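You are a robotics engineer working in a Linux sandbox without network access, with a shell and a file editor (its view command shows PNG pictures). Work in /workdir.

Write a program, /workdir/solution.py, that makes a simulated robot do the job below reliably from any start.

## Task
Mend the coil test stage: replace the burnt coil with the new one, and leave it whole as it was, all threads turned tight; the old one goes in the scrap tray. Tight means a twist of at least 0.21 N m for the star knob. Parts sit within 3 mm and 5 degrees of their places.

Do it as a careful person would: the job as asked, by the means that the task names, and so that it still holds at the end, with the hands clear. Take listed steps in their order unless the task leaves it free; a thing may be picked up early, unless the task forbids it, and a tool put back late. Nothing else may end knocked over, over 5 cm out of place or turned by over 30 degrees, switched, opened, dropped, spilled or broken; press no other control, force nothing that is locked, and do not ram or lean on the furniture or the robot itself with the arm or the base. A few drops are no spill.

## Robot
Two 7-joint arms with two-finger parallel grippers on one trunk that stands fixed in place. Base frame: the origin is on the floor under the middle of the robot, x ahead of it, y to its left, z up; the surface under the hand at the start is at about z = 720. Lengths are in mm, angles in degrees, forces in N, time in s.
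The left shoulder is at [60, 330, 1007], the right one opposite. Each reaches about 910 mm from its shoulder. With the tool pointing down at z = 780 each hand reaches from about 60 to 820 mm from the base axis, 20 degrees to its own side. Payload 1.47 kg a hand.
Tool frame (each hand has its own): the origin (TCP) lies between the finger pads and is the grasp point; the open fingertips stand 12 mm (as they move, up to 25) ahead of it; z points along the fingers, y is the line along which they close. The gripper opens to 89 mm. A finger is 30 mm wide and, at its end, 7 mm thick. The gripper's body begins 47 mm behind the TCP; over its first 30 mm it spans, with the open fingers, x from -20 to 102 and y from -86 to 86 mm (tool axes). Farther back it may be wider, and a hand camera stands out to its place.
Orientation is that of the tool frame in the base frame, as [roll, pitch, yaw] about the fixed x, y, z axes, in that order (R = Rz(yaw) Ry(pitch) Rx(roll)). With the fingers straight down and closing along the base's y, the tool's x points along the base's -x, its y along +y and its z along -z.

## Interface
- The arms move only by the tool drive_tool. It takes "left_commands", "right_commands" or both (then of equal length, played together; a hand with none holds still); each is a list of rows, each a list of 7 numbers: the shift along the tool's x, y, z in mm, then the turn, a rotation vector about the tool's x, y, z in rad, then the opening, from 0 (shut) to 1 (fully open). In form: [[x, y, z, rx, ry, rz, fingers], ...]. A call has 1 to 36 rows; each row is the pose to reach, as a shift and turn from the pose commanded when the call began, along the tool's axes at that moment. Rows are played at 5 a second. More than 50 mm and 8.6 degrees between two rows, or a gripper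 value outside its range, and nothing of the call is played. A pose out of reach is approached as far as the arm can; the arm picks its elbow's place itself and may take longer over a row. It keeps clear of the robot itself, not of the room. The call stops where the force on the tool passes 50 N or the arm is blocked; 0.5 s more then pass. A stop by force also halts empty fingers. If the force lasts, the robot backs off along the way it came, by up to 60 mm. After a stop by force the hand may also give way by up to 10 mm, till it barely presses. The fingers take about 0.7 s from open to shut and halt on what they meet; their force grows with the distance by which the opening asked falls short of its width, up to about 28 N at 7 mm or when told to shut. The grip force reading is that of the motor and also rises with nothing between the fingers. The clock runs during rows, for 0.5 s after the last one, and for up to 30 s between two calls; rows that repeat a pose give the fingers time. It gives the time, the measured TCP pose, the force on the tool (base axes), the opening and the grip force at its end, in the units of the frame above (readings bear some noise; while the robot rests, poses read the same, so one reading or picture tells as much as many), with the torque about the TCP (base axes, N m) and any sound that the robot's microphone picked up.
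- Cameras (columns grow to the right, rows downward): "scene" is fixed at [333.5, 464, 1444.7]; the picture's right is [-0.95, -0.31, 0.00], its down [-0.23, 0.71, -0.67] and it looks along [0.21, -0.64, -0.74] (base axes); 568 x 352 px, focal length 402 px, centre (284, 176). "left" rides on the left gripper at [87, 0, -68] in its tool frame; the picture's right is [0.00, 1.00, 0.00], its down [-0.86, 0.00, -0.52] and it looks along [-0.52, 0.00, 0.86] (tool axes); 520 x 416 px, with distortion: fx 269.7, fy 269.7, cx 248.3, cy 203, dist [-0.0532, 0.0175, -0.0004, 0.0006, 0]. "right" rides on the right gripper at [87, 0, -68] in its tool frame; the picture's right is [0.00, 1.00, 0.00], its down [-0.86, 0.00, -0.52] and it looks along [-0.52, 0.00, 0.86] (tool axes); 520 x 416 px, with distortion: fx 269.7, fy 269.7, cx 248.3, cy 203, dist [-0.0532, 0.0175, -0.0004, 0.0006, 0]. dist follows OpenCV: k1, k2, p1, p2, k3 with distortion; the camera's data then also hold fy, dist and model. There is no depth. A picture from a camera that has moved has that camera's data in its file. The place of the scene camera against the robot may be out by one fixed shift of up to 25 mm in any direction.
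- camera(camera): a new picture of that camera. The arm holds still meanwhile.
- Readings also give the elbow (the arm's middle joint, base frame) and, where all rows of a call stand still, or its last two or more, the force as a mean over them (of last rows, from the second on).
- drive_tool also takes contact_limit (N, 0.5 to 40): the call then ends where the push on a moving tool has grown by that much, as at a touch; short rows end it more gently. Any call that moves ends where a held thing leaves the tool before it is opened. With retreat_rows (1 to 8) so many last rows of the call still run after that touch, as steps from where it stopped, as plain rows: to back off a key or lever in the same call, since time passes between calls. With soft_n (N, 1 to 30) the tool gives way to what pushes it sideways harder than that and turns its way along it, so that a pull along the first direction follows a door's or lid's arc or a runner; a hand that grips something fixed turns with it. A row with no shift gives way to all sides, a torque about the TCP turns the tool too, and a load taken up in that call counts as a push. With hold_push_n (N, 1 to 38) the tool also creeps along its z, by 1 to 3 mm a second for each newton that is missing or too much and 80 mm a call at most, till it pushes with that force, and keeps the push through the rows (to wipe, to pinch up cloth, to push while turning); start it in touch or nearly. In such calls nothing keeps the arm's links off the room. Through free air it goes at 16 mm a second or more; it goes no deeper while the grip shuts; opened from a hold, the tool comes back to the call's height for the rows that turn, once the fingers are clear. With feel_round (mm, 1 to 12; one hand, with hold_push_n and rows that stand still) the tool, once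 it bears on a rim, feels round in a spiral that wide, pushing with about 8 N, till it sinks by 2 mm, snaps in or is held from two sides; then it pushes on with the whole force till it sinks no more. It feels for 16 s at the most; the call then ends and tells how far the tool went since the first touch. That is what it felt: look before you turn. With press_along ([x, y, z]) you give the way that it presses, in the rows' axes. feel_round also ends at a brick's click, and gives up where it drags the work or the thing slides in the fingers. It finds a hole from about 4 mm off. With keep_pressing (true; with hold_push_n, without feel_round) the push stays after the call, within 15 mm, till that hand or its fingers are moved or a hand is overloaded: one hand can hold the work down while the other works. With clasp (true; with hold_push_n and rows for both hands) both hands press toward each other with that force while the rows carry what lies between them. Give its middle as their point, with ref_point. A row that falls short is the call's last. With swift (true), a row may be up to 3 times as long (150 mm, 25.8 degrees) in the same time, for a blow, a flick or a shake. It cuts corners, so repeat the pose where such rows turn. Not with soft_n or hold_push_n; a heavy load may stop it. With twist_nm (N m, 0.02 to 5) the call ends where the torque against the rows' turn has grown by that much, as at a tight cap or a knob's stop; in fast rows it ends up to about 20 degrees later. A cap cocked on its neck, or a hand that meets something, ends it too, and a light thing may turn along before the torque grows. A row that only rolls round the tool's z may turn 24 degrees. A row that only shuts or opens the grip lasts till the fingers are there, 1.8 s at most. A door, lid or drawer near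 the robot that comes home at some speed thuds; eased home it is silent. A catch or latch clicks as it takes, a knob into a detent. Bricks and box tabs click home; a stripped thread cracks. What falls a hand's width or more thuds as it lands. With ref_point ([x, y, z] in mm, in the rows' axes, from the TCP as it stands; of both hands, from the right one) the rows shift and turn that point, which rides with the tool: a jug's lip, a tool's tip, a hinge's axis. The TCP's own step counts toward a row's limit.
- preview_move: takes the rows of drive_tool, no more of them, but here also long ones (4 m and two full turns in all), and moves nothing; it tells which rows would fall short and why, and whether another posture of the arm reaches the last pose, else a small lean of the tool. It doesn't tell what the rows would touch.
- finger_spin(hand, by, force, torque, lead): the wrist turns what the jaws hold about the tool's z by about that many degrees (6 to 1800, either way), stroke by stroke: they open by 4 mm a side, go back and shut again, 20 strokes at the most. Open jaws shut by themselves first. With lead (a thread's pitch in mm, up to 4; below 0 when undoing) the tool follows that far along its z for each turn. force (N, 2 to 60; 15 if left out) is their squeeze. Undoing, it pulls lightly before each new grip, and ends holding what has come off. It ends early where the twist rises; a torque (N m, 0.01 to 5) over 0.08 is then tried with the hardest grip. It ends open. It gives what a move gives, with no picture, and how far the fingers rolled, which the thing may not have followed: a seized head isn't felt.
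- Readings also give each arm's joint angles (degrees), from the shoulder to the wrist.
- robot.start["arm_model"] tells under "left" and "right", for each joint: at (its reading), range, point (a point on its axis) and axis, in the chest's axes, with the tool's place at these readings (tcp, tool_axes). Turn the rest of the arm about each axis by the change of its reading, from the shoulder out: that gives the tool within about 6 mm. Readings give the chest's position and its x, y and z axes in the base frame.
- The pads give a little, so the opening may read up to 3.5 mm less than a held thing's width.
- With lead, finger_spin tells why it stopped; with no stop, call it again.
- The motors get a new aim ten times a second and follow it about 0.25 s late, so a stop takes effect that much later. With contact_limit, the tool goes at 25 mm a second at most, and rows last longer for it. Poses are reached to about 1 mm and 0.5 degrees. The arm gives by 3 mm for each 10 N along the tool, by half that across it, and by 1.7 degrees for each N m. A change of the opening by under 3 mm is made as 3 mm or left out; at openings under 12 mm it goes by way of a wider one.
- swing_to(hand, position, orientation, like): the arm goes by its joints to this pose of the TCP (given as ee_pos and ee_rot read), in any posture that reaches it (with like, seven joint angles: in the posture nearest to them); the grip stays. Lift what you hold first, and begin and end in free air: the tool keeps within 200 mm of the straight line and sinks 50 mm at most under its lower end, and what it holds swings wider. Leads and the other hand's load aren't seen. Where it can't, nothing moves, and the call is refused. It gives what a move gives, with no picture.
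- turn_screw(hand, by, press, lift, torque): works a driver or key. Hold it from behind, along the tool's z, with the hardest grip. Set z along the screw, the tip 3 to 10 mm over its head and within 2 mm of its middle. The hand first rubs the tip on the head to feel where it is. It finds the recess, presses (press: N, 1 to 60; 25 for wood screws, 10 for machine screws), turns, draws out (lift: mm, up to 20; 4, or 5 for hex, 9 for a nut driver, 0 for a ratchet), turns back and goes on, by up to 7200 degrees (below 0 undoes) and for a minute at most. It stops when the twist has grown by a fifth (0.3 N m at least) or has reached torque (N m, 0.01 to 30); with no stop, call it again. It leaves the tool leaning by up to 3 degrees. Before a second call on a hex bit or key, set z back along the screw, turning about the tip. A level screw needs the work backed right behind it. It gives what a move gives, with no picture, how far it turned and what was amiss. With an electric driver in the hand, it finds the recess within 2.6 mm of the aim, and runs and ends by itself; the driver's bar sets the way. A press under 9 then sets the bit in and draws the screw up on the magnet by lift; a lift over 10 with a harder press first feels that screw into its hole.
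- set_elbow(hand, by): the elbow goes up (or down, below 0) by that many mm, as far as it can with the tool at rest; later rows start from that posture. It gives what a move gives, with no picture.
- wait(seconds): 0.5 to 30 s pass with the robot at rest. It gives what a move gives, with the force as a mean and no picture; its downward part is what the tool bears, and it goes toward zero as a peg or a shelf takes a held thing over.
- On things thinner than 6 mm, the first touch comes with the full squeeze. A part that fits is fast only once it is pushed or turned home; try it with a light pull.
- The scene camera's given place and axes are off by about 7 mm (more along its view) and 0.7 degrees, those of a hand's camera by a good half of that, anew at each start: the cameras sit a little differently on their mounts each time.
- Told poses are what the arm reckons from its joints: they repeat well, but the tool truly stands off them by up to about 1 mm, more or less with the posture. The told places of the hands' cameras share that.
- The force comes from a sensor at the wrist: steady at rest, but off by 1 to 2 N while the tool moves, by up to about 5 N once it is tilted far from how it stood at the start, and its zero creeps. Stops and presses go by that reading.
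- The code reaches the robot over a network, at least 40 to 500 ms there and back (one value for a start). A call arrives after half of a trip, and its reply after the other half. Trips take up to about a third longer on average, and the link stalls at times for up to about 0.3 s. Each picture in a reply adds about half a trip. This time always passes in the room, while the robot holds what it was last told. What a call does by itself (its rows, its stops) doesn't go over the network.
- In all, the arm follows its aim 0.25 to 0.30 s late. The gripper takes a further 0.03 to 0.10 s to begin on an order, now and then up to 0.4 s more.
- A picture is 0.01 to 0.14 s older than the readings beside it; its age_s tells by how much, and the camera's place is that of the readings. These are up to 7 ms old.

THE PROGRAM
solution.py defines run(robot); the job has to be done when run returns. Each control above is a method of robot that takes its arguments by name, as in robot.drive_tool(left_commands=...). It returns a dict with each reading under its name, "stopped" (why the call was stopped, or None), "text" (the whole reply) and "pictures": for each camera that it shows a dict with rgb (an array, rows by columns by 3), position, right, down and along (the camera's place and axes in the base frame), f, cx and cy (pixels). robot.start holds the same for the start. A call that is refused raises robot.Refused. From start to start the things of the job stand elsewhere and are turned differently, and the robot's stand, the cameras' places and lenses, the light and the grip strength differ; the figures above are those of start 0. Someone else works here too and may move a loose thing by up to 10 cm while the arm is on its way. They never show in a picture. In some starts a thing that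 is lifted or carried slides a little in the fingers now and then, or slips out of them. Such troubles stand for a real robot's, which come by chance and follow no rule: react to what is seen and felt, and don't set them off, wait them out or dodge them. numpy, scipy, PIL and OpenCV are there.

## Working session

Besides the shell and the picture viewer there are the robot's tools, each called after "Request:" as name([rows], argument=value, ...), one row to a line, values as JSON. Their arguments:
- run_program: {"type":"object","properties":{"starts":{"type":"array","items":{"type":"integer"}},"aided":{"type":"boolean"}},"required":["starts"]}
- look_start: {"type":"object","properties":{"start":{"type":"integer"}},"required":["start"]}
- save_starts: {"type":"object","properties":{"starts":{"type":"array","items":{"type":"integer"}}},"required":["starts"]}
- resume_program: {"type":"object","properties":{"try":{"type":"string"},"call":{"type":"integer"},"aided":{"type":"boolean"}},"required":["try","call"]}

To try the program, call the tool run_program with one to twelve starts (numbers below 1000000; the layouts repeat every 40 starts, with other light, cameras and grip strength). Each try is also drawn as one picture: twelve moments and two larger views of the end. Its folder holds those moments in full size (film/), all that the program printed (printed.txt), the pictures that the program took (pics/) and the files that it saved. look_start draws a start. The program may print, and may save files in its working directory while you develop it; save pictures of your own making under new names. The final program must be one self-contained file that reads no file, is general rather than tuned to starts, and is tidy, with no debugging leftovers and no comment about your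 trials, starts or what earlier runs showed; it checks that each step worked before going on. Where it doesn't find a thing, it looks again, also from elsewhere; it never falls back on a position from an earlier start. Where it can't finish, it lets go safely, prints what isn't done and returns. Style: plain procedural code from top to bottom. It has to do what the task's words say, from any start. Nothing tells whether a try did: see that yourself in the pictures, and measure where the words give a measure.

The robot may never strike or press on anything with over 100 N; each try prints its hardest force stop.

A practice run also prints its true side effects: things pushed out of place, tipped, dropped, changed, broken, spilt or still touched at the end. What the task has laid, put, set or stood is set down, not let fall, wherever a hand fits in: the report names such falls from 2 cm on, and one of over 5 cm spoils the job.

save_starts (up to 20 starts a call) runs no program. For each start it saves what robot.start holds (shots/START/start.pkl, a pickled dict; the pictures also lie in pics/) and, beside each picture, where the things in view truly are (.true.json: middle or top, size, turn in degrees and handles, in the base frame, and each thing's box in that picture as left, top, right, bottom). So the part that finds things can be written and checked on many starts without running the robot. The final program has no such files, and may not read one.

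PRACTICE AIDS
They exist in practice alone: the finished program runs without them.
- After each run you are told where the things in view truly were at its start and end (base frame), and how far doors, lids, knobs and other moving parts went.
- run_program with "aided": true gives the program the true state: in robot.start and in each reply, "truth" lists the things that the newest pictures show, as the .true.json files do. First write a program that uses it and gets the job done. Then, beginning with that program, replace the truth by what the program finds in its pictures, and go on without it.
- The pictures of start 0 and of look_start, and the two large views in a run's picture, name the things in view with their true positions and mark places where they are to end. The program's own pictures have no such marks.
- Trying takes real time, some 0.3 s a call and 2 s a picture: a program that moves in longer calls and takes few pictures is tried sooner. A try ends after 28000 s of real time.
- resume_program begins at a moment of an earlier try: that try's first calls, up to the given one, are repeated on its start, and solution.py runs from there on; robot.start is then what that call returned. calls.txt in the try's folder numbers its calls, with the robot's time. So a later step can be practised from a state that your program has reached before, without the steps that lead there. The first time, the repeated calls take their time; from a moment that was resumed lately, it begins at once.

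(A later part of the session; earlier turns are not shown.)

Request:
run_program(starts=[41,42,43,44,45,46,47,50,71,73], aided=true)

```text
start 41: the program ran to its end; ended at 89 s after 60 calls; force stops 0; side effects: none; picture: runs/011_start41/film.png
truly, at the start (base frame, mm): new coil middle [435.0, -184.0, 745.0], turned -101.0 degrees; coil clamp middle [615.0, 0.0, 799.0], turned -90.0 degrees; star knob middle [562.0, 0.0, 803.0], turned -90.0 degrees; star knob middle [668.0, 0.0, 803.0], turned -90.0 degrees; burnt coil middle [615.0, 0.0, 761.0], turned -90.0 degrees; scrap top [625.0, 247.0, 724.0], turned -75.0 degrees; scrap tray middle [625.0, 247.0, 735.0], turned -75.0 degrees; red magnet middle [465.0, 550.0, 730.0], turned -90.0 degrees; terminal block middle [545.0, -415.0, 741.0], turned -90.0 degrees; thumb nut middle [595.0, 555.0, 727.0], turned -90.0 degrees; leaflet middle [816.0, 56.0, 853.0], turned -92.0 degrees; blue relay middle [615.0, -415.0, 744.0], turned -90.0 degrees
truly, at the end (base frame, mm): new coil middle [435.0, -184.0, 745.0], turned -101.0 degrees; coil clamp middle [615.0, 0.0, 799.0], turned -90.0 degrees; star knob middle [562.0, 0.0, 803.0], turned -90.0 degrees; star knob middle [668.0, 0.0, 803.0], turned -90.0 degrees; burnt coil middle [615.0, 0.0, 761.0], turned -90.0 degrees; scrap top [625.0, 247.0, 724.0], turned -75.0 degrees; red magnet middle [465.0, 550.0, 730.0], turned -90.0 degrees; left parts holder middle [580.0, -445.0, 728.0], turned -90.0 degrees; blue magnet middle [480.0, 605.0, 730.0], turned -90.0 degrees; thumb nut middle [595.0, 555.0, 727.0], turned -90.0 degrees; scrap tray middle [625.0, 247.0, 735.0], turned -75.0 degrees; ball bearing middle [555.0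, 655.0, 725.0], turned -90.0 degrees; thumb nut middle [625.0, 615.0, 727.0], turned -90.0 degrees; rotor sensor middle [705.0, 545.0, 737.0], turned -90.0 degrees; sensor holder middle [705.0, 545.0, 726.0], turned -90.0 degrees; leaflet middle [816.0, 56.0, 853.0], turned -92.0 degrees
home t=2.0 [470.1, 219.6, 1009.8] y/l 11.8 0.2 F [0.1, -0.4, 0.0] T [0.04, 0.01, 0.01] gap 88.9 [23, -10, -7, 121, -1, 69, -152] 
home t=4.1 [470.0, -219.9, 1010.0] y/l -12.2 0.1 F [-0.1, 0.0, 0.4] T [0.0, -0.03, 0.0] gap 88.9 [23, -10, -7, 121, -2, 69, -152] 
cal t=19.0 [615.5, -0.2, 879.6] y/l 234.1 -11.9 F [0.0, 1.1, -0.4] T [-0.16, 0.0, -0.01] gap 88.9 [63, 47, -44, 76, 20, 66, 76] 
cal t=38.0 [615.6, 0.0, 879.9] y/l -234.3 -11.8 F [-0.4, -0.1, 0.1] T [0.03, -0.04, 0.0] gap 88.9 [63, 47, -43, 76, 20, 66, 77] 
h0 t=48 gap 44.0 (array([ 0.1, -0.4, 30.9]), [435.0, -183.0, 745.0], -101.0, 0) 
h01 t=49 gap 44.0 (array([ 0.6,  0.6, 30.1]), [435.0, -185.0, 771.0], -101.0, 0) 
h02 t=51 gap 44.0 (array([ 0.5,  0.3, 30.7]), [435.0, -185.0, 836.0], -101.0, 0) 
h03 t=54 gap 44.0 (array([ 0.4, -0.4, 31.6]), [586.0, -39.0, 834.0], -90.0, 1) 
h04 t=58 gap 44.0 (array([ 0.4,  0. , 31. ]), [435.0, -185.0, 835.0], -101.0, 1) 
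h11 t=68 gap 44.0 (array([-0.2, -0.1, 32.1]), [434.0, -184.0, 769.0], -101.0, 0) 
h12 t=70 gap 44.0 (array([ 1.2,  0.6, 32.5]), [436.0, -185.0, 834.0], -101.0, 0) 
h13 t=73 gap 44.0 (array([-0.3,  0.2, 32.3]), [585.0, -40.0, 834.0], -90.0, 0) 
h14 t=76 gap 44.0 (array([ 0.6,  0.2, 30.9]), [435.0, -184.0, 834.0], -101.0, 0) 
real 73

start 42: the program ran to its end; ended at 99 s after 60 calls; force stops 0; side effects: none; picture: runs/011_start42/film.png
truly, at the start (base frame, mm): new coil middle [533.0, 6.0, 745.0], turned -169.0 degrees; coil clamp middle [665.0, 100.0, 799.0], turned -90.0 degrees; star knob middle [612.0, 100.0, 803.0], turned -90.0 degrees; star knob middle [718.0, 100.0, 803.0], turned -90.0 degrees; burnt coil middle [665.0, 100.0, 761.0], turned -90.0 degrees; scrap top [684.0, 359.0, 724.0], turned -80.0 degrees; terminal block middle [595.0, -315.0, 741.0], turned -90.0 degrees; blue relay middle [665.0, -315.0, 744.0], turned -90.0 degrees; blue relay middle [595.0, -375.0, 744.0], turned 0.0 degrees; scrap tray middle [684.0, 359.0, 735.0], turned -80.0 degrees; left parts holder middle [630.0, -345.0, 728.0], turned -90.0 degrees
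truly, at the end (base frame, mm): new coil middle [533.0, 7.0, 745.0], turned -169.0 degrees; coil clamp middle [665.0, 100.0, 799.0], turned -90.0 degrees; star knob middle [612.0, 100.0, 803.0], turned -90.0 degrees; star knob middle [718.0, 100.0, 803.0], turned -90.0 degrees; burnt coil middle [665.0, 100.0, 761.0], turned -90.0 degrees; scrap top [684.0, 359.0, 724.0], turned -80.0 degrees; terminal block middle [595.0, -315.0, 741.0], turned -90.0 degrees; leaflet middle [881.0, 47.0, 853.0], turned -96.0 degrees; blue relay middle [665.0, -315.0, 744.0], turned -90.0 degrees; red magnet middle [515.0, 650.0, 730.0], turned -90.0 degrees; left parts holder middle [630.0, -345.0, 728.0], turned -90.0 degrees; scrap tray middle [684.0, 359.0, 735.0], turned -80.0 degrees; blue relay middle [595.0, -375.0, 744.0], turned 0.0 degrees; yellow fuse middle [665.0, -375.0, 741.0], turned 0.0 degrees
home t=2.1 [470.6, 219.9, 1010.2] y/l 12.2 -0.0 F [-0.2, 0.1, 0.0] T [-0.02, -0.04, 0.0] gap 88.8 [23, -10, -8, 120, -1, 70, -152] 
home t=3.5 [469.9, -220.6, 1010.5] y/l -11.8 -0.2 F [0.0, -0.1, -0.4] T [0.02, 0.0, -0.01] gap 88.8 [24, -10, -8, 120, -2, 70, -152] 
cal t=21.2 [665.3, 100.7, 880.9] y/l 244.5 -12.0 F [0.2, 0.0, 0.0] T [0.0, 0.03, 0.01] gap 88.8 [55, 49, -47, 76, 24, 67, 75] 
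cal t=41.7 [627.8, 74.4, 880.1] y/l -229.6 -12.1 F [0.1, 0.1, -0.1] T [-0.01, 0.02, -0.01] gap 88.8 [57, 60, -40, 50, 22, 77, 79] 
h0 t=52 gap 43.9 (array([ 0.2,  0.1, 31.8]), [533.0, 6.0, 745.0], -169.0, 0) 
h01 t=54 gap 43.9 (array([-0.1,  0.6, 31.4]), [533.0, 6.0, 769.0], -169.0, 0) 
h02 t=56 gap 43.9 (array([ 1.1, -0.2, 31.8]), [533.0, 7.0, 835.0], -169.0, 0) 
h03 t=60 gap 43.9 (array([ 0.2, -0.4, 31.3]), [635.0, 60.0, 835.0], 90.0, 0) 
h04 t=64 gap 43.9 (array([ 1.5,  0.6, 31.2]), [533.0, 8.0, 835.0], -169.0, 0) 
h11 t=75 gap 43.9 (array([-0. , -0.5, 30.9]), [533.0, 6.0, 771.0], -169.0, 0) 
h12 t=78 gap 43.9 (array([ 0.3,  0.4, 30.6]), [533.0, 6.0, 836.0], -169.0, 0) 
h13 t=82 gap 43.9 (array([ 0.3,  0.3, 30.8]), [635.0, 60.0, 834.0], 90.0, 0) 
h14 t=86 gap 43.9 (array([ 0.4,  0.2, 30.7]), [533.0, 7.0, 836.0], -169.0, 0) 
real 81

start 43: the program ran to its end; ended at 40 s after 28 calls; force stops 0; side effects: none; picture: runs/011_start43/film.png
truly, at the start (base frame, mm): new coil middle [460.0, -245.0, 745.0], turned -40.0 degrees; coil clamp middle [615.0, -50.0, 799.0], turned -90.0 degrees; star knob middle [562.0, -50.0, 803.0], turned -90.0 degrees; star knob middle [668.0, -50.0, 803.0], turned -90.0 degrees; burnt coil middle [615.0, -50.0, 761.0], turned -90.0 degrees; scrap top [510.0, 202.0, 724.0], turned -80.0 degrees; terminal block middle [545.0, -465.0, 741.0], turned -90.0 degrees; blue relay middle [615.0, -465.0, 744.0], turned -90.0 degrees; scrap tray middle [510.0, 202.0, 735.0], turned -80.0 degrees; blue relay middle [545.0, -525.0, 744.0], turned 0.0 degrees; left parts holder middle [580.0, -495.0, 728.0], turned -90.0 degrees; yellow fuse middle [615.0, -525.0, 741.0], turned 0.0 degrees
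truly, at the end (base frame, mm): new coil middle [410.0, -247.0, 745.0], turned -33.0 degrees; scrap top [510.0, 202.0, 724.0], turned -80.0 degrees; terminal block middle [545.0, -465.0, 741.0], turned -90.0 degrees; left parts holder middle [580.0, -495.0, 728.0], turned -90.0 degrees; red magnet middle [465.0, 500.0, 730.0], turned -90.0 degrees; blue relay middle [545.0, -525.0, 744.0], turned 0.0 degrees; scrap tray middle [510.0, 202.0, 735.0], turned -80.0 degrees; leaflet middle [853.0, -25.0, 853.0], turned -86.0 degrees
home t=0.9 [470.3, 220.7, 1009.8] y/l 12.1 0.0 F [0.0, 0.5, 0.3] T [-0.07, 0.0, 0.0] gap 88.8 [35, -11, -19, 121, -4, 69, -150] 
home t=3.4 [470.0, -219.9, 1009.8] y/l -12.0 0.1 F [0.1, -0.1, 0.2] T [0.01, 0.02, 0.0] gap 88.8 [24, -10, -8, 121, -2, 69, -152] 
cal t=17.5 [615.1, -49.8, 880.0] y/l 230.8 -12.1 F [-0.1, 0.1, -0.3] T [0.0, -0.04, -0.01] gap 88.8 [65, 56, -49, 64, 28, 72, 74] 
cal t=34.8 [615.3, -50.2, 880.2] y/l -238.2 -11.7 F [0.2, 0.3, 0.0] T [-0.04, 0.03, -0.01] gap 88.8 [63, 42, -44, 85, 18, 62, 77] 
MOVED late [ 460. -245.  745.] [ 410. -247.  745.]

start 44: the program ran to its end; ended at 85 s after 60 calls; force stops 0; side effects: none; picture: runs/011_start44/film.png
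truly, at the start (base frame, mm): new coil middle [482.0, -138.0, 745.0], turned 38.0 degrees; coil clamp middle [615.0, 100.0, 799.0], turned -90.0 degrees; star knob middle [562.0, 100.0, 803.0], turned -90.0 degrees; star knob middle [668.0, 100.0, 803.0], turned -90.0 degrees; burnt coil middle [615.0, 100.0, 761.0], turned -90.0 degrees; scrap top [548.0, 348.0, 724.0], turned -105.0 degrees; scrap tray middle [548.0, 348.0, 735.0], turned -105.0 degrees; terminal block middle [545.0, -315.0, 741.0], turned -90.0 degrees; blue relay middle [615.0, -315.0, 744.0], turned -90.0 degrees; blue relay middle [545.0, -375.0, 744.0], turned 0.0 degrees; left parts holder middle [580.0, -345.0, 728.0], turned -90.0 degrees; yellow fuse middle [615.0, -375.0, 741.0], turned 0.0 degrees; red magnet middle [465.0, 650.0, 730.0], turned -90.0 degrees; thumb nut middle [595.0, 655.0, 727.0], turned -90.0 degrees
truly, at the end (base frame, mm): new coil middle [481.0, -136.0, 745.0], turned 39.0 degrees; coil clamp middle [615.0, 100.0, 799.0], turned -90.0 degrees; star knob middle [562.0, 100.0, 803.0], turned -90.0 degrees; star knob middle [668.0, 100.0, 803.0], turned -90.0 degrees; burnt coil middle [615.0, 100.0, 761.0], turned -90.0 degrees; scrap top [548.0, 348.0, 724.0], turned -105.0 degrees; terminal block middle [545.0, -315.0, 741.0], turned -90.0 degrees; blue relay middle [615.0, -315.0, 744.0], turned -90.0 degrees; left parts holder middle [580.0, -345.0, 728.0], turned -90.0 degrees; blue relay middle [545.0, -375.0, 744.0], turned 0.0 degrees; yellow fuse middle [615.0, -375.0, 741.0], turned 0.0 degrees; scrap tray middle [548.0, 348.0, 735.0], turned -105.0 degrees; leaflet middle [842.0, 95.0, 853.0], turned -81.0 degrees
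home t=6.9 [469.5, 220.1, 1009.6] y/l 12.2 0.1 F [-0.2, -0.1, 0.1] T [0.01, -0.03, 0.0] gap 88.9 [21, -10, -6, 121, -1, 69, -152] 
home t=8.7 [470.3, -218.4, 1010.3] y/l -11.9 -0.0 F [-0.1, -0.1, -0.1] T [0.0, 0.0, 0.01] gap 88.9 [23, -10, -7, 120, -1, 69, -152] 
cal t=22.6 [615.0, 100.4, 880.1] y/l 242.3 -12.2 F [0.0, -0.1, 0.2] T [0.02, 0.0, 0.0] gap 88.9 [61, 38, -44, 92, 16, 59, 78] 
cal t=40.6 [612.5, 98.1, 880.1] y/l -227.3 -12.3 F [0.0, -0.1, 0.1] T [0.0, -0.01, 0.01] gap 88.9 [58, 59, -38, 50, 20, 76, 80] 
h0 t=50 gap 44.1 (array([-0.1, -0.4, 31.4]), [482.0, -138.0, 745.0], 38.0, 0) 
h01 t=51 gap 44.1 (array([ 0.3, -0.6, 31.7]), [483.0, -137.0, 770.0], 38.0, 0) 
h02 t=53 gap 44.1 (array([ 0. , -0.6, 31. ]), [482.0, -138.0, 835.0], 38.0, 0) 
h03 t=56 gap 44.1 (array([-0.5, -1. , 32. ]), [585.0, 61.0, 835.0], 90.0, 0) 
h04 t=58 gap 44.1 (array([-0.3, -0.3, 38. ]), [482.0, -138.0, 829.0], 38.0, 1) 
h11 t=66 gap 44.1 (array([-1.5, -0.3, 31. ]), [481.0, -137.0, 770.0], 38.0, 0) 
h12 t=68 gap 44.1 (array([-1.1, -0.7, 30.9]), [481.0, -137.0, 836.0], 38.0, 0) 
h13 t=71 gap 44.1 (array([-0.9, -1.3, 30.9]), [585.0, 62.0, 835.0], 90.0, 0) 
h14 t=74 gap 44.1 (array([-0.6,  0.5, 30.9]), [481.0, -138.0, 837.0], 38.0, 0) 
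real 73

start 45: the program ran to its end; ended at 76 s after 60 calls; force stops 0; side effects: none; picture: runs/011_start45/film.png
truly, at the start (base frame, mm): new coil middle [532.0, -29.0, 745.0], turned -103.0 degrees; coil clamp middle [665.0, 100.0, 799.0], turned -90.0 degrees; star knob middle [612.0, 100.0, 803.0], turned -90.0 degrees; star knob middle [718.0, 100.0, 803.0], turned -90.0 degrees; burnt coil middle [665.0, 100.0, 761.0], turned -90.0 degrees; scrap top [512.0, 242.0, 724.0], turned -115.0 degrees; scrap tray middle [512.0, 242.0, 735.0], turned -115.0 degrees; terminal block middle [595.0, -315.0, 741.0], turned -90.0 degrees
truly, at the end (base frame, mm): new coil middle [531.0, -37.0, 745.0], turned -103.0 degrees; coil clamp middle [665.0, 100.0, 799.0], turned -90.0 degrees; star knob middle [612.0, 100.0, 803.0], turned -90.0 degrees; star knob middle [718.0, 100.0, 803.0], turned -90.0 degrees; burnt coil middle [665.0, 100.0, 761.0], turned -90.0 degrees; scrap top [512.0, 242.0, 724.0], turned -115.0 degrees; scrap tray middle [512.0, 242.0, 735.0], turned -115.0 degrees; red magnet middle [515.0, 650.0, 730.0], turned -90.0 degrees; leaflet middle [919.0, 95.0, 853.0], turned -87.0 degrees; blue magnet middle [530.0, 705.0, 730.0], turned -90.0 degrees
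home t=1.6 [469.8, 220.2, 1010.1] y/l 11.8 0.1 F [-0.2, -0.1, 0.1] T [0.01, -0.04, 0.01] gap 88.7 [23, -10, -8, 121, -1, 69, -152] 
home t=2.7 [470.4, -221.2, 1009.5] y/l -12.2 -0.4 F [-0.1, 0.1, -0.1] T [-0.03, -0.02, -0.01] gap 88.7 [35, -10, -19, 120, -4, 70, -150] 
cal t=15.9 [665.3, 99.1, 879.5] y/l 244.2 -12.1 F [0.0, -0.3, 0.1] T [0.04, 0.0, 0.0] gap 88.7 [55, 49, -46, 76, 23, 67, 75] 
cal t=33.4 [628.4, 74.2, 879.9] y/l -229.7 -11.8 F [-0.2, -0.2, -0.7] T [0.02, -0.04, 0.0] gap 88.7 [59, 61, -46, 51, 28, 77, 77] 
h0 t=42 gap 44.1 (array([-0.2, -0.1, 31.8]), [532.0, -29.0, 745.0], -103.0, 0) 
h01 t=44 gap 44.1 (array([-0.1,  0.2, 31.9]), [531.0, -29.0, 770.0], -103.0, 0) 
h02 t=45 gap 44.1 (array([-0.4,  0. , 31.7]), [532.0, -29.0, 835.0], -103.0, 0) 
h03 t=47 gap 44.1 (array([-0.6, -0.3, 32.9]), [635.0, 60.0, 833.0], -90.0, 0) 
h04 t=49 gap 44.1 (array([-0.2, -0.1, 31.5]), [531.0, -29.0, 834.0], -103.0, 0) 
h11 t=59 gap 44.1 (array([ 0.6, -0. , 31. ]), [533.0, -29.0, 770.0], -103.0, 0) 
h12 t=60 gap 44.1 (array([ 1.1, -0.2, 31. ]), [533.0, -29.0, 836.0], -103.0, 0) 
h13 t=63 gap 44.1 (array([ 0.8, -0.2, 31.3]), [636.0, 60.0, 834.0], -90.0, 0) 
h14 t=65 gap 44.1 (array([ 0.5,  0.7, 30.9]), [532.0, -30.0, 835.0], -103.0, 0) 
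real 62

start 46: the program ran to its end; ended at 81 s after 60 calls; force stops 0; side effects: none; picture: runs/011_start46/film.png
truly, at the start (base frame, mm): new coil middle [364.0, -174.0, 745.0], turned -16.0 degrees; coil clamp middle [615.0, 0.0, 799.0], turned -90.0 degrees; star knob middle [562.0, 0.0, 803.0], turned -90.0 degrees; star knob middle [668.0, 0.0, 803.0], turned -90.0 degrees; burnt coil middle [615.0, 0.0, 761.0], turned -90.0 degrees; scrap top [588.0, 260.0, 724.0], turned -78.0 degrees; scrap tray middle [588.0, 260.0, 735.0], turned -78.0 degrees; terminal block middle [545.0, -415.0, 741.0], turned -90.0 degrees; blue relay middle [615.0, -415.0, 744.0], turned -90.0 degrees
truly, at the end (base frame, mm): new coil middle [364.0, -173.0, 745.0], turned -16.0 degrees; coil clamp middle [615.0, 0.0, 799.0], turned -90.0 degrees; star knob middle [562.0, 0.0, 803.0], turned -90.0 degrees; star knob middle [668.0, 0.0, 803.0], turned -90.0 degrees; burnt coil middle [615.0, 0.0, 761.0], turned -90.0 degrees; scrap top [588.0, 260.0, 724.0], turned -78.0 degrees; red magnet middle [465.0, 550.0, 730.0], turned -90.0 degrees; terminal block middle [545.0, -415.0, 741.0], turned -90.0 degrees; blue magnet middle [480.0, 605.0, 730.0], turned -90.0 degrees; scrap tray middle [588.0, 260.0, 735.0], turned -78.0 degrees; blue relay middle [615.0, -415.0, 744.0], turned -90.0 degrees; thumb nut middle [595.0, 555.0, 727.0], turned -90.0 degrees; blue relay middle [545.0, -475.0, 744.0], turned 0.0 degrees; left parts holder middle [580.0, -445.0, 728.0], turned -90.0 degrees; ball bearing middle [555.0, 655.0, 725.0], turned -90.0 degrees; yellow fuse middle [615.0, -475.0, 741.0], turned 0.0 degrees
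home t=1.6 [469.4, 220.0, 1010.0] y/l 11.9 -0.0 F [-0.1, 0.0, 0.0] T [0.01, -0.02, 0.0] gap 88.8 [23, -10, -7, 121, -1, 69, -152] 
home t=3.7 [469.7, -220.6, 1009.6] y/l -12.0 -0.0 F [0.2, -0.3, -0.1] T [0.05, 0.03, 0.0] gap 88.8 [23, -10, -8, 121, -1, 69, -152] 
cal t=16.8 [615.6, -0.5, 880.2] y/l 234.1 -12.2 F [-0.1, 0.1, 0.8] T [-0.03, 0.01, -0.01] gap 88.8 [63, 48, -44, 76, 20, 66, 76] 
cal t=34.7 [614.9, -0.0, 881.0] y/l -234.3 -12.1 F [0.3, 0.1, 0.0] T [-0.02, 0.05, -0.01] gap 88.8 [64, 47, -44, 76, 20, 66, 77] 
h0 t=44 gap 44.0 (array([ 0.1,  0.1, 30.5]), [364.0, -174.0, 745.0], -16.0, 0) 
h01 t=45 gap 44.0 (array([-0.4, -0.2, 30.8]), [363.0, -174.0, 771.0], -16.0, 0) 
h02 t=47 gap 44.0 (array([ 0.2, -0.5, 30.1]), [364.0, -174.0, 836.0], -16.0, 0) 
h03 t=50 gap 44.0 (array([-0.4, -0.1, 30.7]), [585.0, -41.0, 835.0], -90.0, 0) 
h04 t=53 gap 44.0 (array([-0.2, -0. , 30.8]), [364.0, -174.0, 836.0], -16.0, 1) 
h11 t=62 gap 44.0 (array([ 1.2, -0.1, 31.1]), [364.0, -173.0, 770.0], -16.0, 0) 
h12 t=64 gap 44.0 (array([ 1.4,  0.2, 31.5]), [365.0, -173.0, 835.0], -16.0, 0) 
h13 t=67 gap 44.0 (array([ 0.2,  0. , 32. ]), [585.0, -39.0, 833.0], -90.0, 1) 
h14 t=70 gap 44.0 (array([ 0.4, -1. , 32.4]), [363.0, -174.0, 834.0], -16.0, 1) 
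real 68

start 47: the program ran to its end; ended at 51 s after 42 calls; force stops 0; side effects: none; picture: runs/011_start47/film.png
truly, at the start (base frame, mm): new coil middle [566.0, -257.0, 745.0], turned 111.0 degrees; coil clamp middle [665.0, -50.0, 799.0], turned -90.0 degrees; star knob middle [612.0, -50.0, 803.0], turned -90.0 degrees; star knob middle [718.0, -50.0, 803.0], turned -90.0 degrees; burnt coil middle [665.0, -50.0, 761.0], turned -90.0 degrees; scrap top [661.0, 197.0, 724.0], turned -115.0 degrees; scrap tray middle [661.0, 197.0, 735.0], turned -115.0 degrees; terminal block middle [595.0, -465.0, 741.0], turned -90.0 degrees
truly, at the end (base frame, mm): new coil middle [571.0, -249.0, 745.0], turned 124.0 degrees; coil clamp middle [665.0, -50.0, 799.0], turned -90.0 degrees; star knob middle [718.0, -50.0, 803.0], turned -90.0 degrees; burnt coil middle [665.0, -50.0, 761.0], turned -90.0 degrees; scrap top [661.0, 197.0, 724.0], turned -115.0 degrees; terminal block middle [595.0, -465.0, 741.0], turned -90.0 degrees; blue relay middle [665.0, -465.0, 744.0], turned -90.0 degrees; left parts holder middle [630.0, -495.0, 728.0], turned -90.0 degrees; blue relay middle [595.0, -525.0, 744.0], turned 0.0 degrees; red magnet middle [515.0, 500.0, 730.0], turned -90.0 degrees; blue magnet middle [530.0, 555.0, 730.0], turned -90.0 degrees; thumb nut middle [645.0, 505.0, 727.0], turned -90.0 degrees; ball bearing middle [605.0, 605.0, 725.0], turned -90.0 degrees; thumb nut middle [675.0, 565.0, 727.0], turned -90.0 degrees; scrap tray middle [661.0, 197.0, 735.0], turned -115.0 degrees; leaflet middle [895.0, 35.0, 853.0], turned -85.0 degrees
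home t=1.8 [469.8, 219.5, 1010.1] y/l 11.8 -0.1 F [0.2, 0.3, -0.1] T [-0.04, 0.03, 0.0] gap 88.7 [35, -10, -18, 120, -4, 70, -150] 
home t=3.9 [469.8, -220.3, 1009.8] y/l -12.0 -0.1 F [0.2, 0.0, -0.1] T [0.01, 0.03, -0.02] gap 88.7 [23, -10, -7, 121, -1, 70, -152] 
cal t=17.1 [650.0, -40.4, 880.3] y/l 232.7 -12.1 F [-0.1, 0.4, -0.1] T [-0.06, -0.01, -0.01] gap 88.7 [57, 62, -48, 50, 30, 78, 76] 
cal t=33.9 [665.4, -49.5, 881.4] y/l -239.9 -12.1 F [-0.2, 0.0, 0.6] T [0.03, -0.02, 0.0] gap 88.7 [56, 53, -46, 68, 25, 70, 75] 
h0 t=41 gap 44.1 (array([ 0.5,  0.2, 31.4]), [566.0, -257.0, 745.0], 111.0, 0) 
h01 t=43 gap 18.4 (array([ 7.3, -6.2, 56.6]), [571.0, -249.0, 745.0], 124.0, 0) stopped in row 3 (right hand): the held thing left the tool; the commanded pose is now the measured one
h02 t=44 gap 0.0 (array([ 7.5, -6.1, 60.9]), [571.0, -249.0, 745.0], 124.0, 0) stopped in row 1 (right hand): the held thing left the tool; the commanded pose is now the measured one
h03 t=46 gap 0.0 (array([-63.1, 158.9, 121.8]), [571.0, -249.0, 745.0], 124.0, 0) 
h04 t=48 gap 0.0 (array([  7. ,  -6. , 120.2]), [571.0, -249.0, 745.0], 124.0, 0) 
real 42

start 50: the program ran to its end; ended at 73 s after 60 calls; force stops 0; side effects: none; picture: runs/011_start50/film.png
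truly, at the start (base frame, mm): new coil middle [519.0, -161.0, 745.0], turned 84.0 degrees; coil clamp middle [665.0, -100.0, 799.0], turned -90.0 degrees; star knob middle [612.0, -100.0, 803.0], turned -90.0 degrees; star knob middle [718.0, -100.0, 803.0], turned -90.0 degrees; burnt coil middle [665.0, -100.0, 761.0], turned -90.0 degrees; scrap top [602.0, 161.0, 724.0], turned -119.0 degrees; scrap tray middle [602.0, 161.0, 735.0], turned -119.0 degrees
truly, at the end (base frame, mm): new coil middle [518.0, -162.0, 745.0], turned 84.0 degrees; coil clamp middle [665.0, -100.0, 799.0], turned -90.0 degrees; star knob middle [612.0, -100.0, 803.0], turned -90.0 degrees; star knob middle [718.0, -100.0, 803.0], turned -90.0 degrees; burnt coil middle [665.0, -100.0, 761.0], turned -90.0 degrees; scrap top [602.0, 161.0, 724.0], turned -119.0 degrees; red magnet middle [515.0, 450.0, 730.0], turned -90.0 degrees; blue magnet middle [530.0, 505.0, 730.0], turned -90.0 degrees; scrap tray middle [602.0, 161.0, 735.0], turned -119.0 degrees; thumb nut middle [645.0, 455.0, 727.0], turned -90.0 degrees; terminal block middle [595.0, -515.0, 741.0], turned -90.0 degrees; blue relay middle [665.0, -515.0, 744.0], turned -90.0 degrees; leaflet middle [899.0, -6.0, 853.0], turned -96.0 degrees; left parts holder middle [630.0, -545.0, 728.0], turned -90.0 degrees; blue relay middle [595.0, -575.0, 744.0], turned 0.0 degrees
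home t=1.6 [470.4, 220.1, 1009.4] y/l 12.1 -0.1 F [0.1, 0.0, 0.1] T [0.0, 0.01, 0.0] gap 88.8 [23, -10, -8, 120, -2, 70, -152] 
home t=3.5 [470.4, -219.5, 1009.8] y/l -11.9 0.0 F [0.2, 0.1, -0.3] T [-0.02, 0.02, 0.0] gap 88.8 [24, -10, -8, 121, -2, 69, -152] 
cal t=16.9 [628.1, -75.0, 880.2] y/l 229.5 -12.1 F [0.0, 0.0, -0.3] T [0.03, -0.02, 0.0] gap 88.8 [57, 59, -40, 51, 22, 76, 79] 
cal t=34.0 [665.3, -99.6, 881.6] y/l -244.4 -12.2 F [-0.1, 0.0, -0.2] T [-0.01, -0.02, -0.01] gap 88.8 [55, 49, -47, 75, 24, 67, 75] 
h0 t=42 gap 44.0 (array([ 0. ,  0.9, 30.9]), [519.0, -162.0, 745.0], 84.0, 0) 
h01 t=43 gap 44.0 (array([-0.1,  0.6, 30.8]), [519.0, -162.0, 771.0], 84.0, 1) 
h02 t=45 gap 44.0 (array([-0.2,  0.3, 31.5]), [519.0, -161.0, 835.0], 84.0, 0) 
h03 t=47 gap 44.0 (array([-0.2,  0. , 31.7]), [635.0, -140.0, 834.0], 90.0, 0) 
h04 t=48 gap 44.0 (array([ 0. ,  0.2, 30.9]), [519.0, -161.0, 835.0], 84.0, 0) 
h11 t=58 gap 44.0 (array([-0.7,  0.5, 31.5]), [518.0, -162.0, 770.0], 84.0, 1) 
h12 t=59 gap 44.0 (array([ 0.3, -0.3, 30.8]), [520.0, -161.0, 836.0], 84.0, 1) 
h13 t=61 gap 44.0 (array([-0.4,  0.4, 31.4]), [635.0, -140.0, 834.0], 90.0, 1) 
h14 t=63 gap 44.0 (array([-0.7,  0.5, 31.4]), [518.0, -161.0, 835.0], 84.0, 1) 
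real 66

start 71: the program ran to its end; ended at 92 s after 60 calls; force stops 0; side effects: none; picture: runs/011_start71/film.png
truly, at the start (base frame, mm): new coil middle [795.0, -237.0, 745.0], turned -60.0 degrees; coil clamp middle [665.0, 100.0, 799.0], turned -90.0 degrees; star knob middle [612.0, 100.0, 803.0], turned -90.0 degrees; star knob middle [718.0, 100.0, 803.0], turned -90.0 degrees; burnt coil middle [665.0, 100.0, 761.0], turned -90.0 degrees; scrap top [661.0, 341.0, 724.0], turned -106.0 degrees; scrap tray middle [661.0, 341.0, 735.0], turned -106.0 degrees; terminal block middle [595.0, -315.0, 741.0], turned -90.0 degrees; blue relay middle [665.0, -315.0, 744.0], turned -90.0 degrees; blue relay middle [595.0, -375.0, 744.0], turned 0.0 degrees; left parts holder middle [630.0, -345.0, 728.0], turned -90.0 degrees; yellow fuse middle [665.0, -375.0, 741.0], turned 0.0 degrees
truly, at the end (base frame, mm): new coil middle [795.0, -235.0, 745.0], turned -61.0 degrees; coil clamp middle [665.0, 100.0, 799.0], turned -90.0 degrees; star knob middle [612.0, 100.0, 803.0], turned -90.0 degrees; star knob middle [718.0, 100.0, 803.0], turned -90.0 degrees; burnt coil middle [665.0, 100.0, 761.0], turned -90.0 degrees; scrap top [661.0, 341.0, 724.0], turned -106.0 degrees; blue relay middle [665.0, -315.0, 744.0], turned -90.0 degrees; yellow fuse middle [665.0, -375.0, 741.0], turned 0.0 degrees; left parts holder middle [630.0, -345.0, 728.0], turned -90.0 degrees; terminal block middle [595.0, -315.0, 741.0], turned -90.0 degrees; blue relay middle [595.0, -375.0, 744.0], turned 0.0 degrees; leaflet middle [901.0, 47.0, 853.0], turned -97.0 degrees; leaflet middle [884.0, -570.0, 853.0], turned -90.0 degrees; scrap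 tray middle [661.0, 341.0, 735.0], turned -106.0 degrees; red magnet middle [515.0, 650.0, 730.0], turned -90.0 degrees
home t=1.2 [470.0, 219.8, 1009.9] y/l 11.8 -0.1 F [0.3, 0.0, 0.0] T [0.0, 0.04, 0.0] gap 88.8 [36, -11, -19, 120, -4, 70, -150] 
home t=2.9 [469.9, -220.0, 1010.0] y/l -12.0 0.1 F [0.0, 0.2, 0.0] T [-0.02, 0.0, 0.01] gap 88.8 [23, -10, -7, 121, -1, 69, -152] 
cal t=17.8 [664.7, 99.1, 880.7] y/l 244.0 -12.2 F [0.1, 0.1, -0.1] T [0.0, 0.01, 0.01] gap 88.8 [59, 53, -55, 75, 31, 69, 71] 
cal t=36.5 [628.7, 74.8, 880.1] y/l -229.6 -11.9 F [-0.3, 0.1, 0.1] T [0.0, -0.05, 0.01] gap 88.8 [57, 60, -40, 50, 22, 76, 79] 
h0 t=47 gap 43.9 (array([-1.3, -0.8, 30.8]), [794.0, -236.0, 745.0], -60.0, 0) 
h01 t=49 gap 43.9 (array([-1.8, -0.7, 31.5]), [795.0, -236.0, 770.0], -60.0, 0) 
h02 t=51 gap 43.9 (array([-1.4, -0.6, 31. ]), [794.0, -236.0, 835.0], -60.0, 0) 
h03 t=55 gap 43.9 (array([-2.5, -1.1, 30.9]), [639.0, 61.0, 834.0], -90.0, 0) 
h04 t=59 gap 43.9 (array([-0.8, -1.1, 31.1]), [795.0, -235.0, 835.0], -60.0, 0) 
h11 t=70 gap 43.9 (array([-0.3, -0.8, 30.7]), [795.0, -236.0, 770.0], -60.0, 0) 
h12 t=72 gap 43.9 (array([-0.2, -1.6, 30.6]), [795.0, -236.0, 836.0], -60.0, 0) 
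h13 t=76 gap 43.9 (array([-1.1, -0.4, 31.1]), [639.0, 61.0, 835.0], -90.0, 0) 
h14 t=80 gap 43.9 (array([-0.5, -1. , 30.7]), [793.0, -237.0, 835.0], -61.0, 0) 
real 71

start 73: the program ran to its end; ended at 81 s after 60 calls; force stops 0; side effects: none; picture: runs/011_start73/film.png
truly, at the start (base frame, mm): new coil middle [678.0, -228.0, 745.0], turned 14.0 degrees; coil clamp middle [665.0, 0.0, 799.0], turned -90.0 degrees; star knob middle [612.0, 0.0, 803.0], turned -90.0 degrees; star knob middle [718.0, 0.0, 803.0], turned -90.0 degrees; burnt coil middle [665.0, 0.0, 761.0], turned -90.0 degrees; scrap top [583.0, 268.0, 724.0], turned -85.0 degrees; scrap tray middle [583.0, 268.0, 735.0], turned -85.0 degrees; terminal block middle [595.0, -415.0, 741.0], turned -90.0 degrees; blue relay middle [665.0, -415.0, 744.0], turned -90.0 degrees; blue relay middle [595.0, -475.0, 744.0], turned 0.0 degrees; left parts holder middle [630.0, -445.0, 728.0], turned -90.0 degrees
truly, at the end (base frame, mm): new coil middle [678.0, -227.0, 745.0], turned 14.0 degrees; coil clamp middle [665.0, 0.0, 799.0], turned -90.0 degrees; star knob middle [612.0, 0.0, 803.0], turned -90.0 degrees; star knob middle [718.0, 0.0, 803.0], turned -90.0 degrees; burnt coil middle [665.0, 0.0, 761.0], turned -90.0 degrees; scrap top [583.0, 268.0, 724.0], turned -85.0 degrees; blue relay middle [665.0, -415.0, 744.0], turned -90.0 degrees; terminal block middle [595.0, -415.0, 741.0], turned -90.0 degrees; left parts holder middle [630.0, -445.0, 728.0], turned -90.0 degrees; yellow fuse middle [665.0, -475.0, 741.0], turned 0.0 degrees; blue relay middle [595.0, -475.0, 744.0], turned 0.0 degrees; red magnet middle [515.0, 550.0, 730.0], turned -90.0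 degrees; scrap tray middle [583.0, 268.0, 735.0], turned -85.0 degrees; leaflet middle [880.0, 107.0, 853.0], turned -93.0 degrees
home t=1.6 [469.8, 219.1, 1010.0] y/l 12.0 0.1 F [0.0, 0.1, 0.2] T [-0.03, -0.01, 0.0] gap 88.8 [34, -11, -18, 121, -4, 70, -150] 
home t=3.6 [470.5, -219.7, 1010.4] y/l -11.8 -0.2 F [0.2, -0.5, 0.2] T [0.07, 0.03, -0.01] gap 88.8 [23, -10, -8, 120, -1, 70, -152] 
cal t=17.6 [665.2, 0.2, 879.6] y/l 236.2 -11.8 F [-0.1, 0.0, 0.2] T [-0.01, -0.01, 0.0] gap 88.8 [56, 60, -50, 56, 31, 76, 75] 
cal t=36.3 [663.8, 1.0, 881.0] y/l -236.2 -12.3 F [0.2, 0.8, 0.7] T [-0.09, 0.04, -0.02] gap 88.8 [54, 57, -42, 57, 23, 74, 78] 
h0 t=45 gap 43.9 (array([-0.1,  0.3, 31.8]), [677.0, -228.0, 745.0], 14.0, 0) 
h01 t=47 gap 43.9 (array([ 0.3,  0.1, 31.5]), [678.0, -228.0, 770.0], 14.0, 0) 
h02 t=48 gap 43.9 (array([-0.4,  0.1, 31.8]), [678.0, -228.0, 834.0], 14.0, 0) 
h03 t=51 gap 43.9 (array([-0.6,  0.1, 36.6]), [635.0, -40.0, 830.0], 90.0, 0) 
h04 t=54 gap 43.9 (array([-0.9,  0.3, 37. ]), [678.0, -227.0, 829.0], 14.0, 0) 
h11 t=63 gap 43.9 (array([ 0.7, -0.2, 31.2]), [678.0, -228.0, 770.0], 14.0, 0) 
h12 t=65 gap 43.9 (array([-0.2, -0.6, 31.3]), [679.0, -228.0, 835.0], 14.0, 0) 
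h13 t=68 gap 43.9 (array([ 0.1, -0. , 31.1]), [635.0, -40.0, 835.0], 90.0, 0) 
h14 t=71 gap 43.9 (array([ 0.4,  0.2, 31.9]), [678.0, -228.0, 834.0], 14.0, 0) 
real 66
```

```bash
cd /workdir; ls runs
```

```text
002_start1
004_start0
005_start0
006_start0
007_start0
008_start0
009_start0
010_start0
011_start41
011_start42
011_start43
011_start44
011_start45
011_start46
011_start47
011_start50
011_start71
011_start73
```

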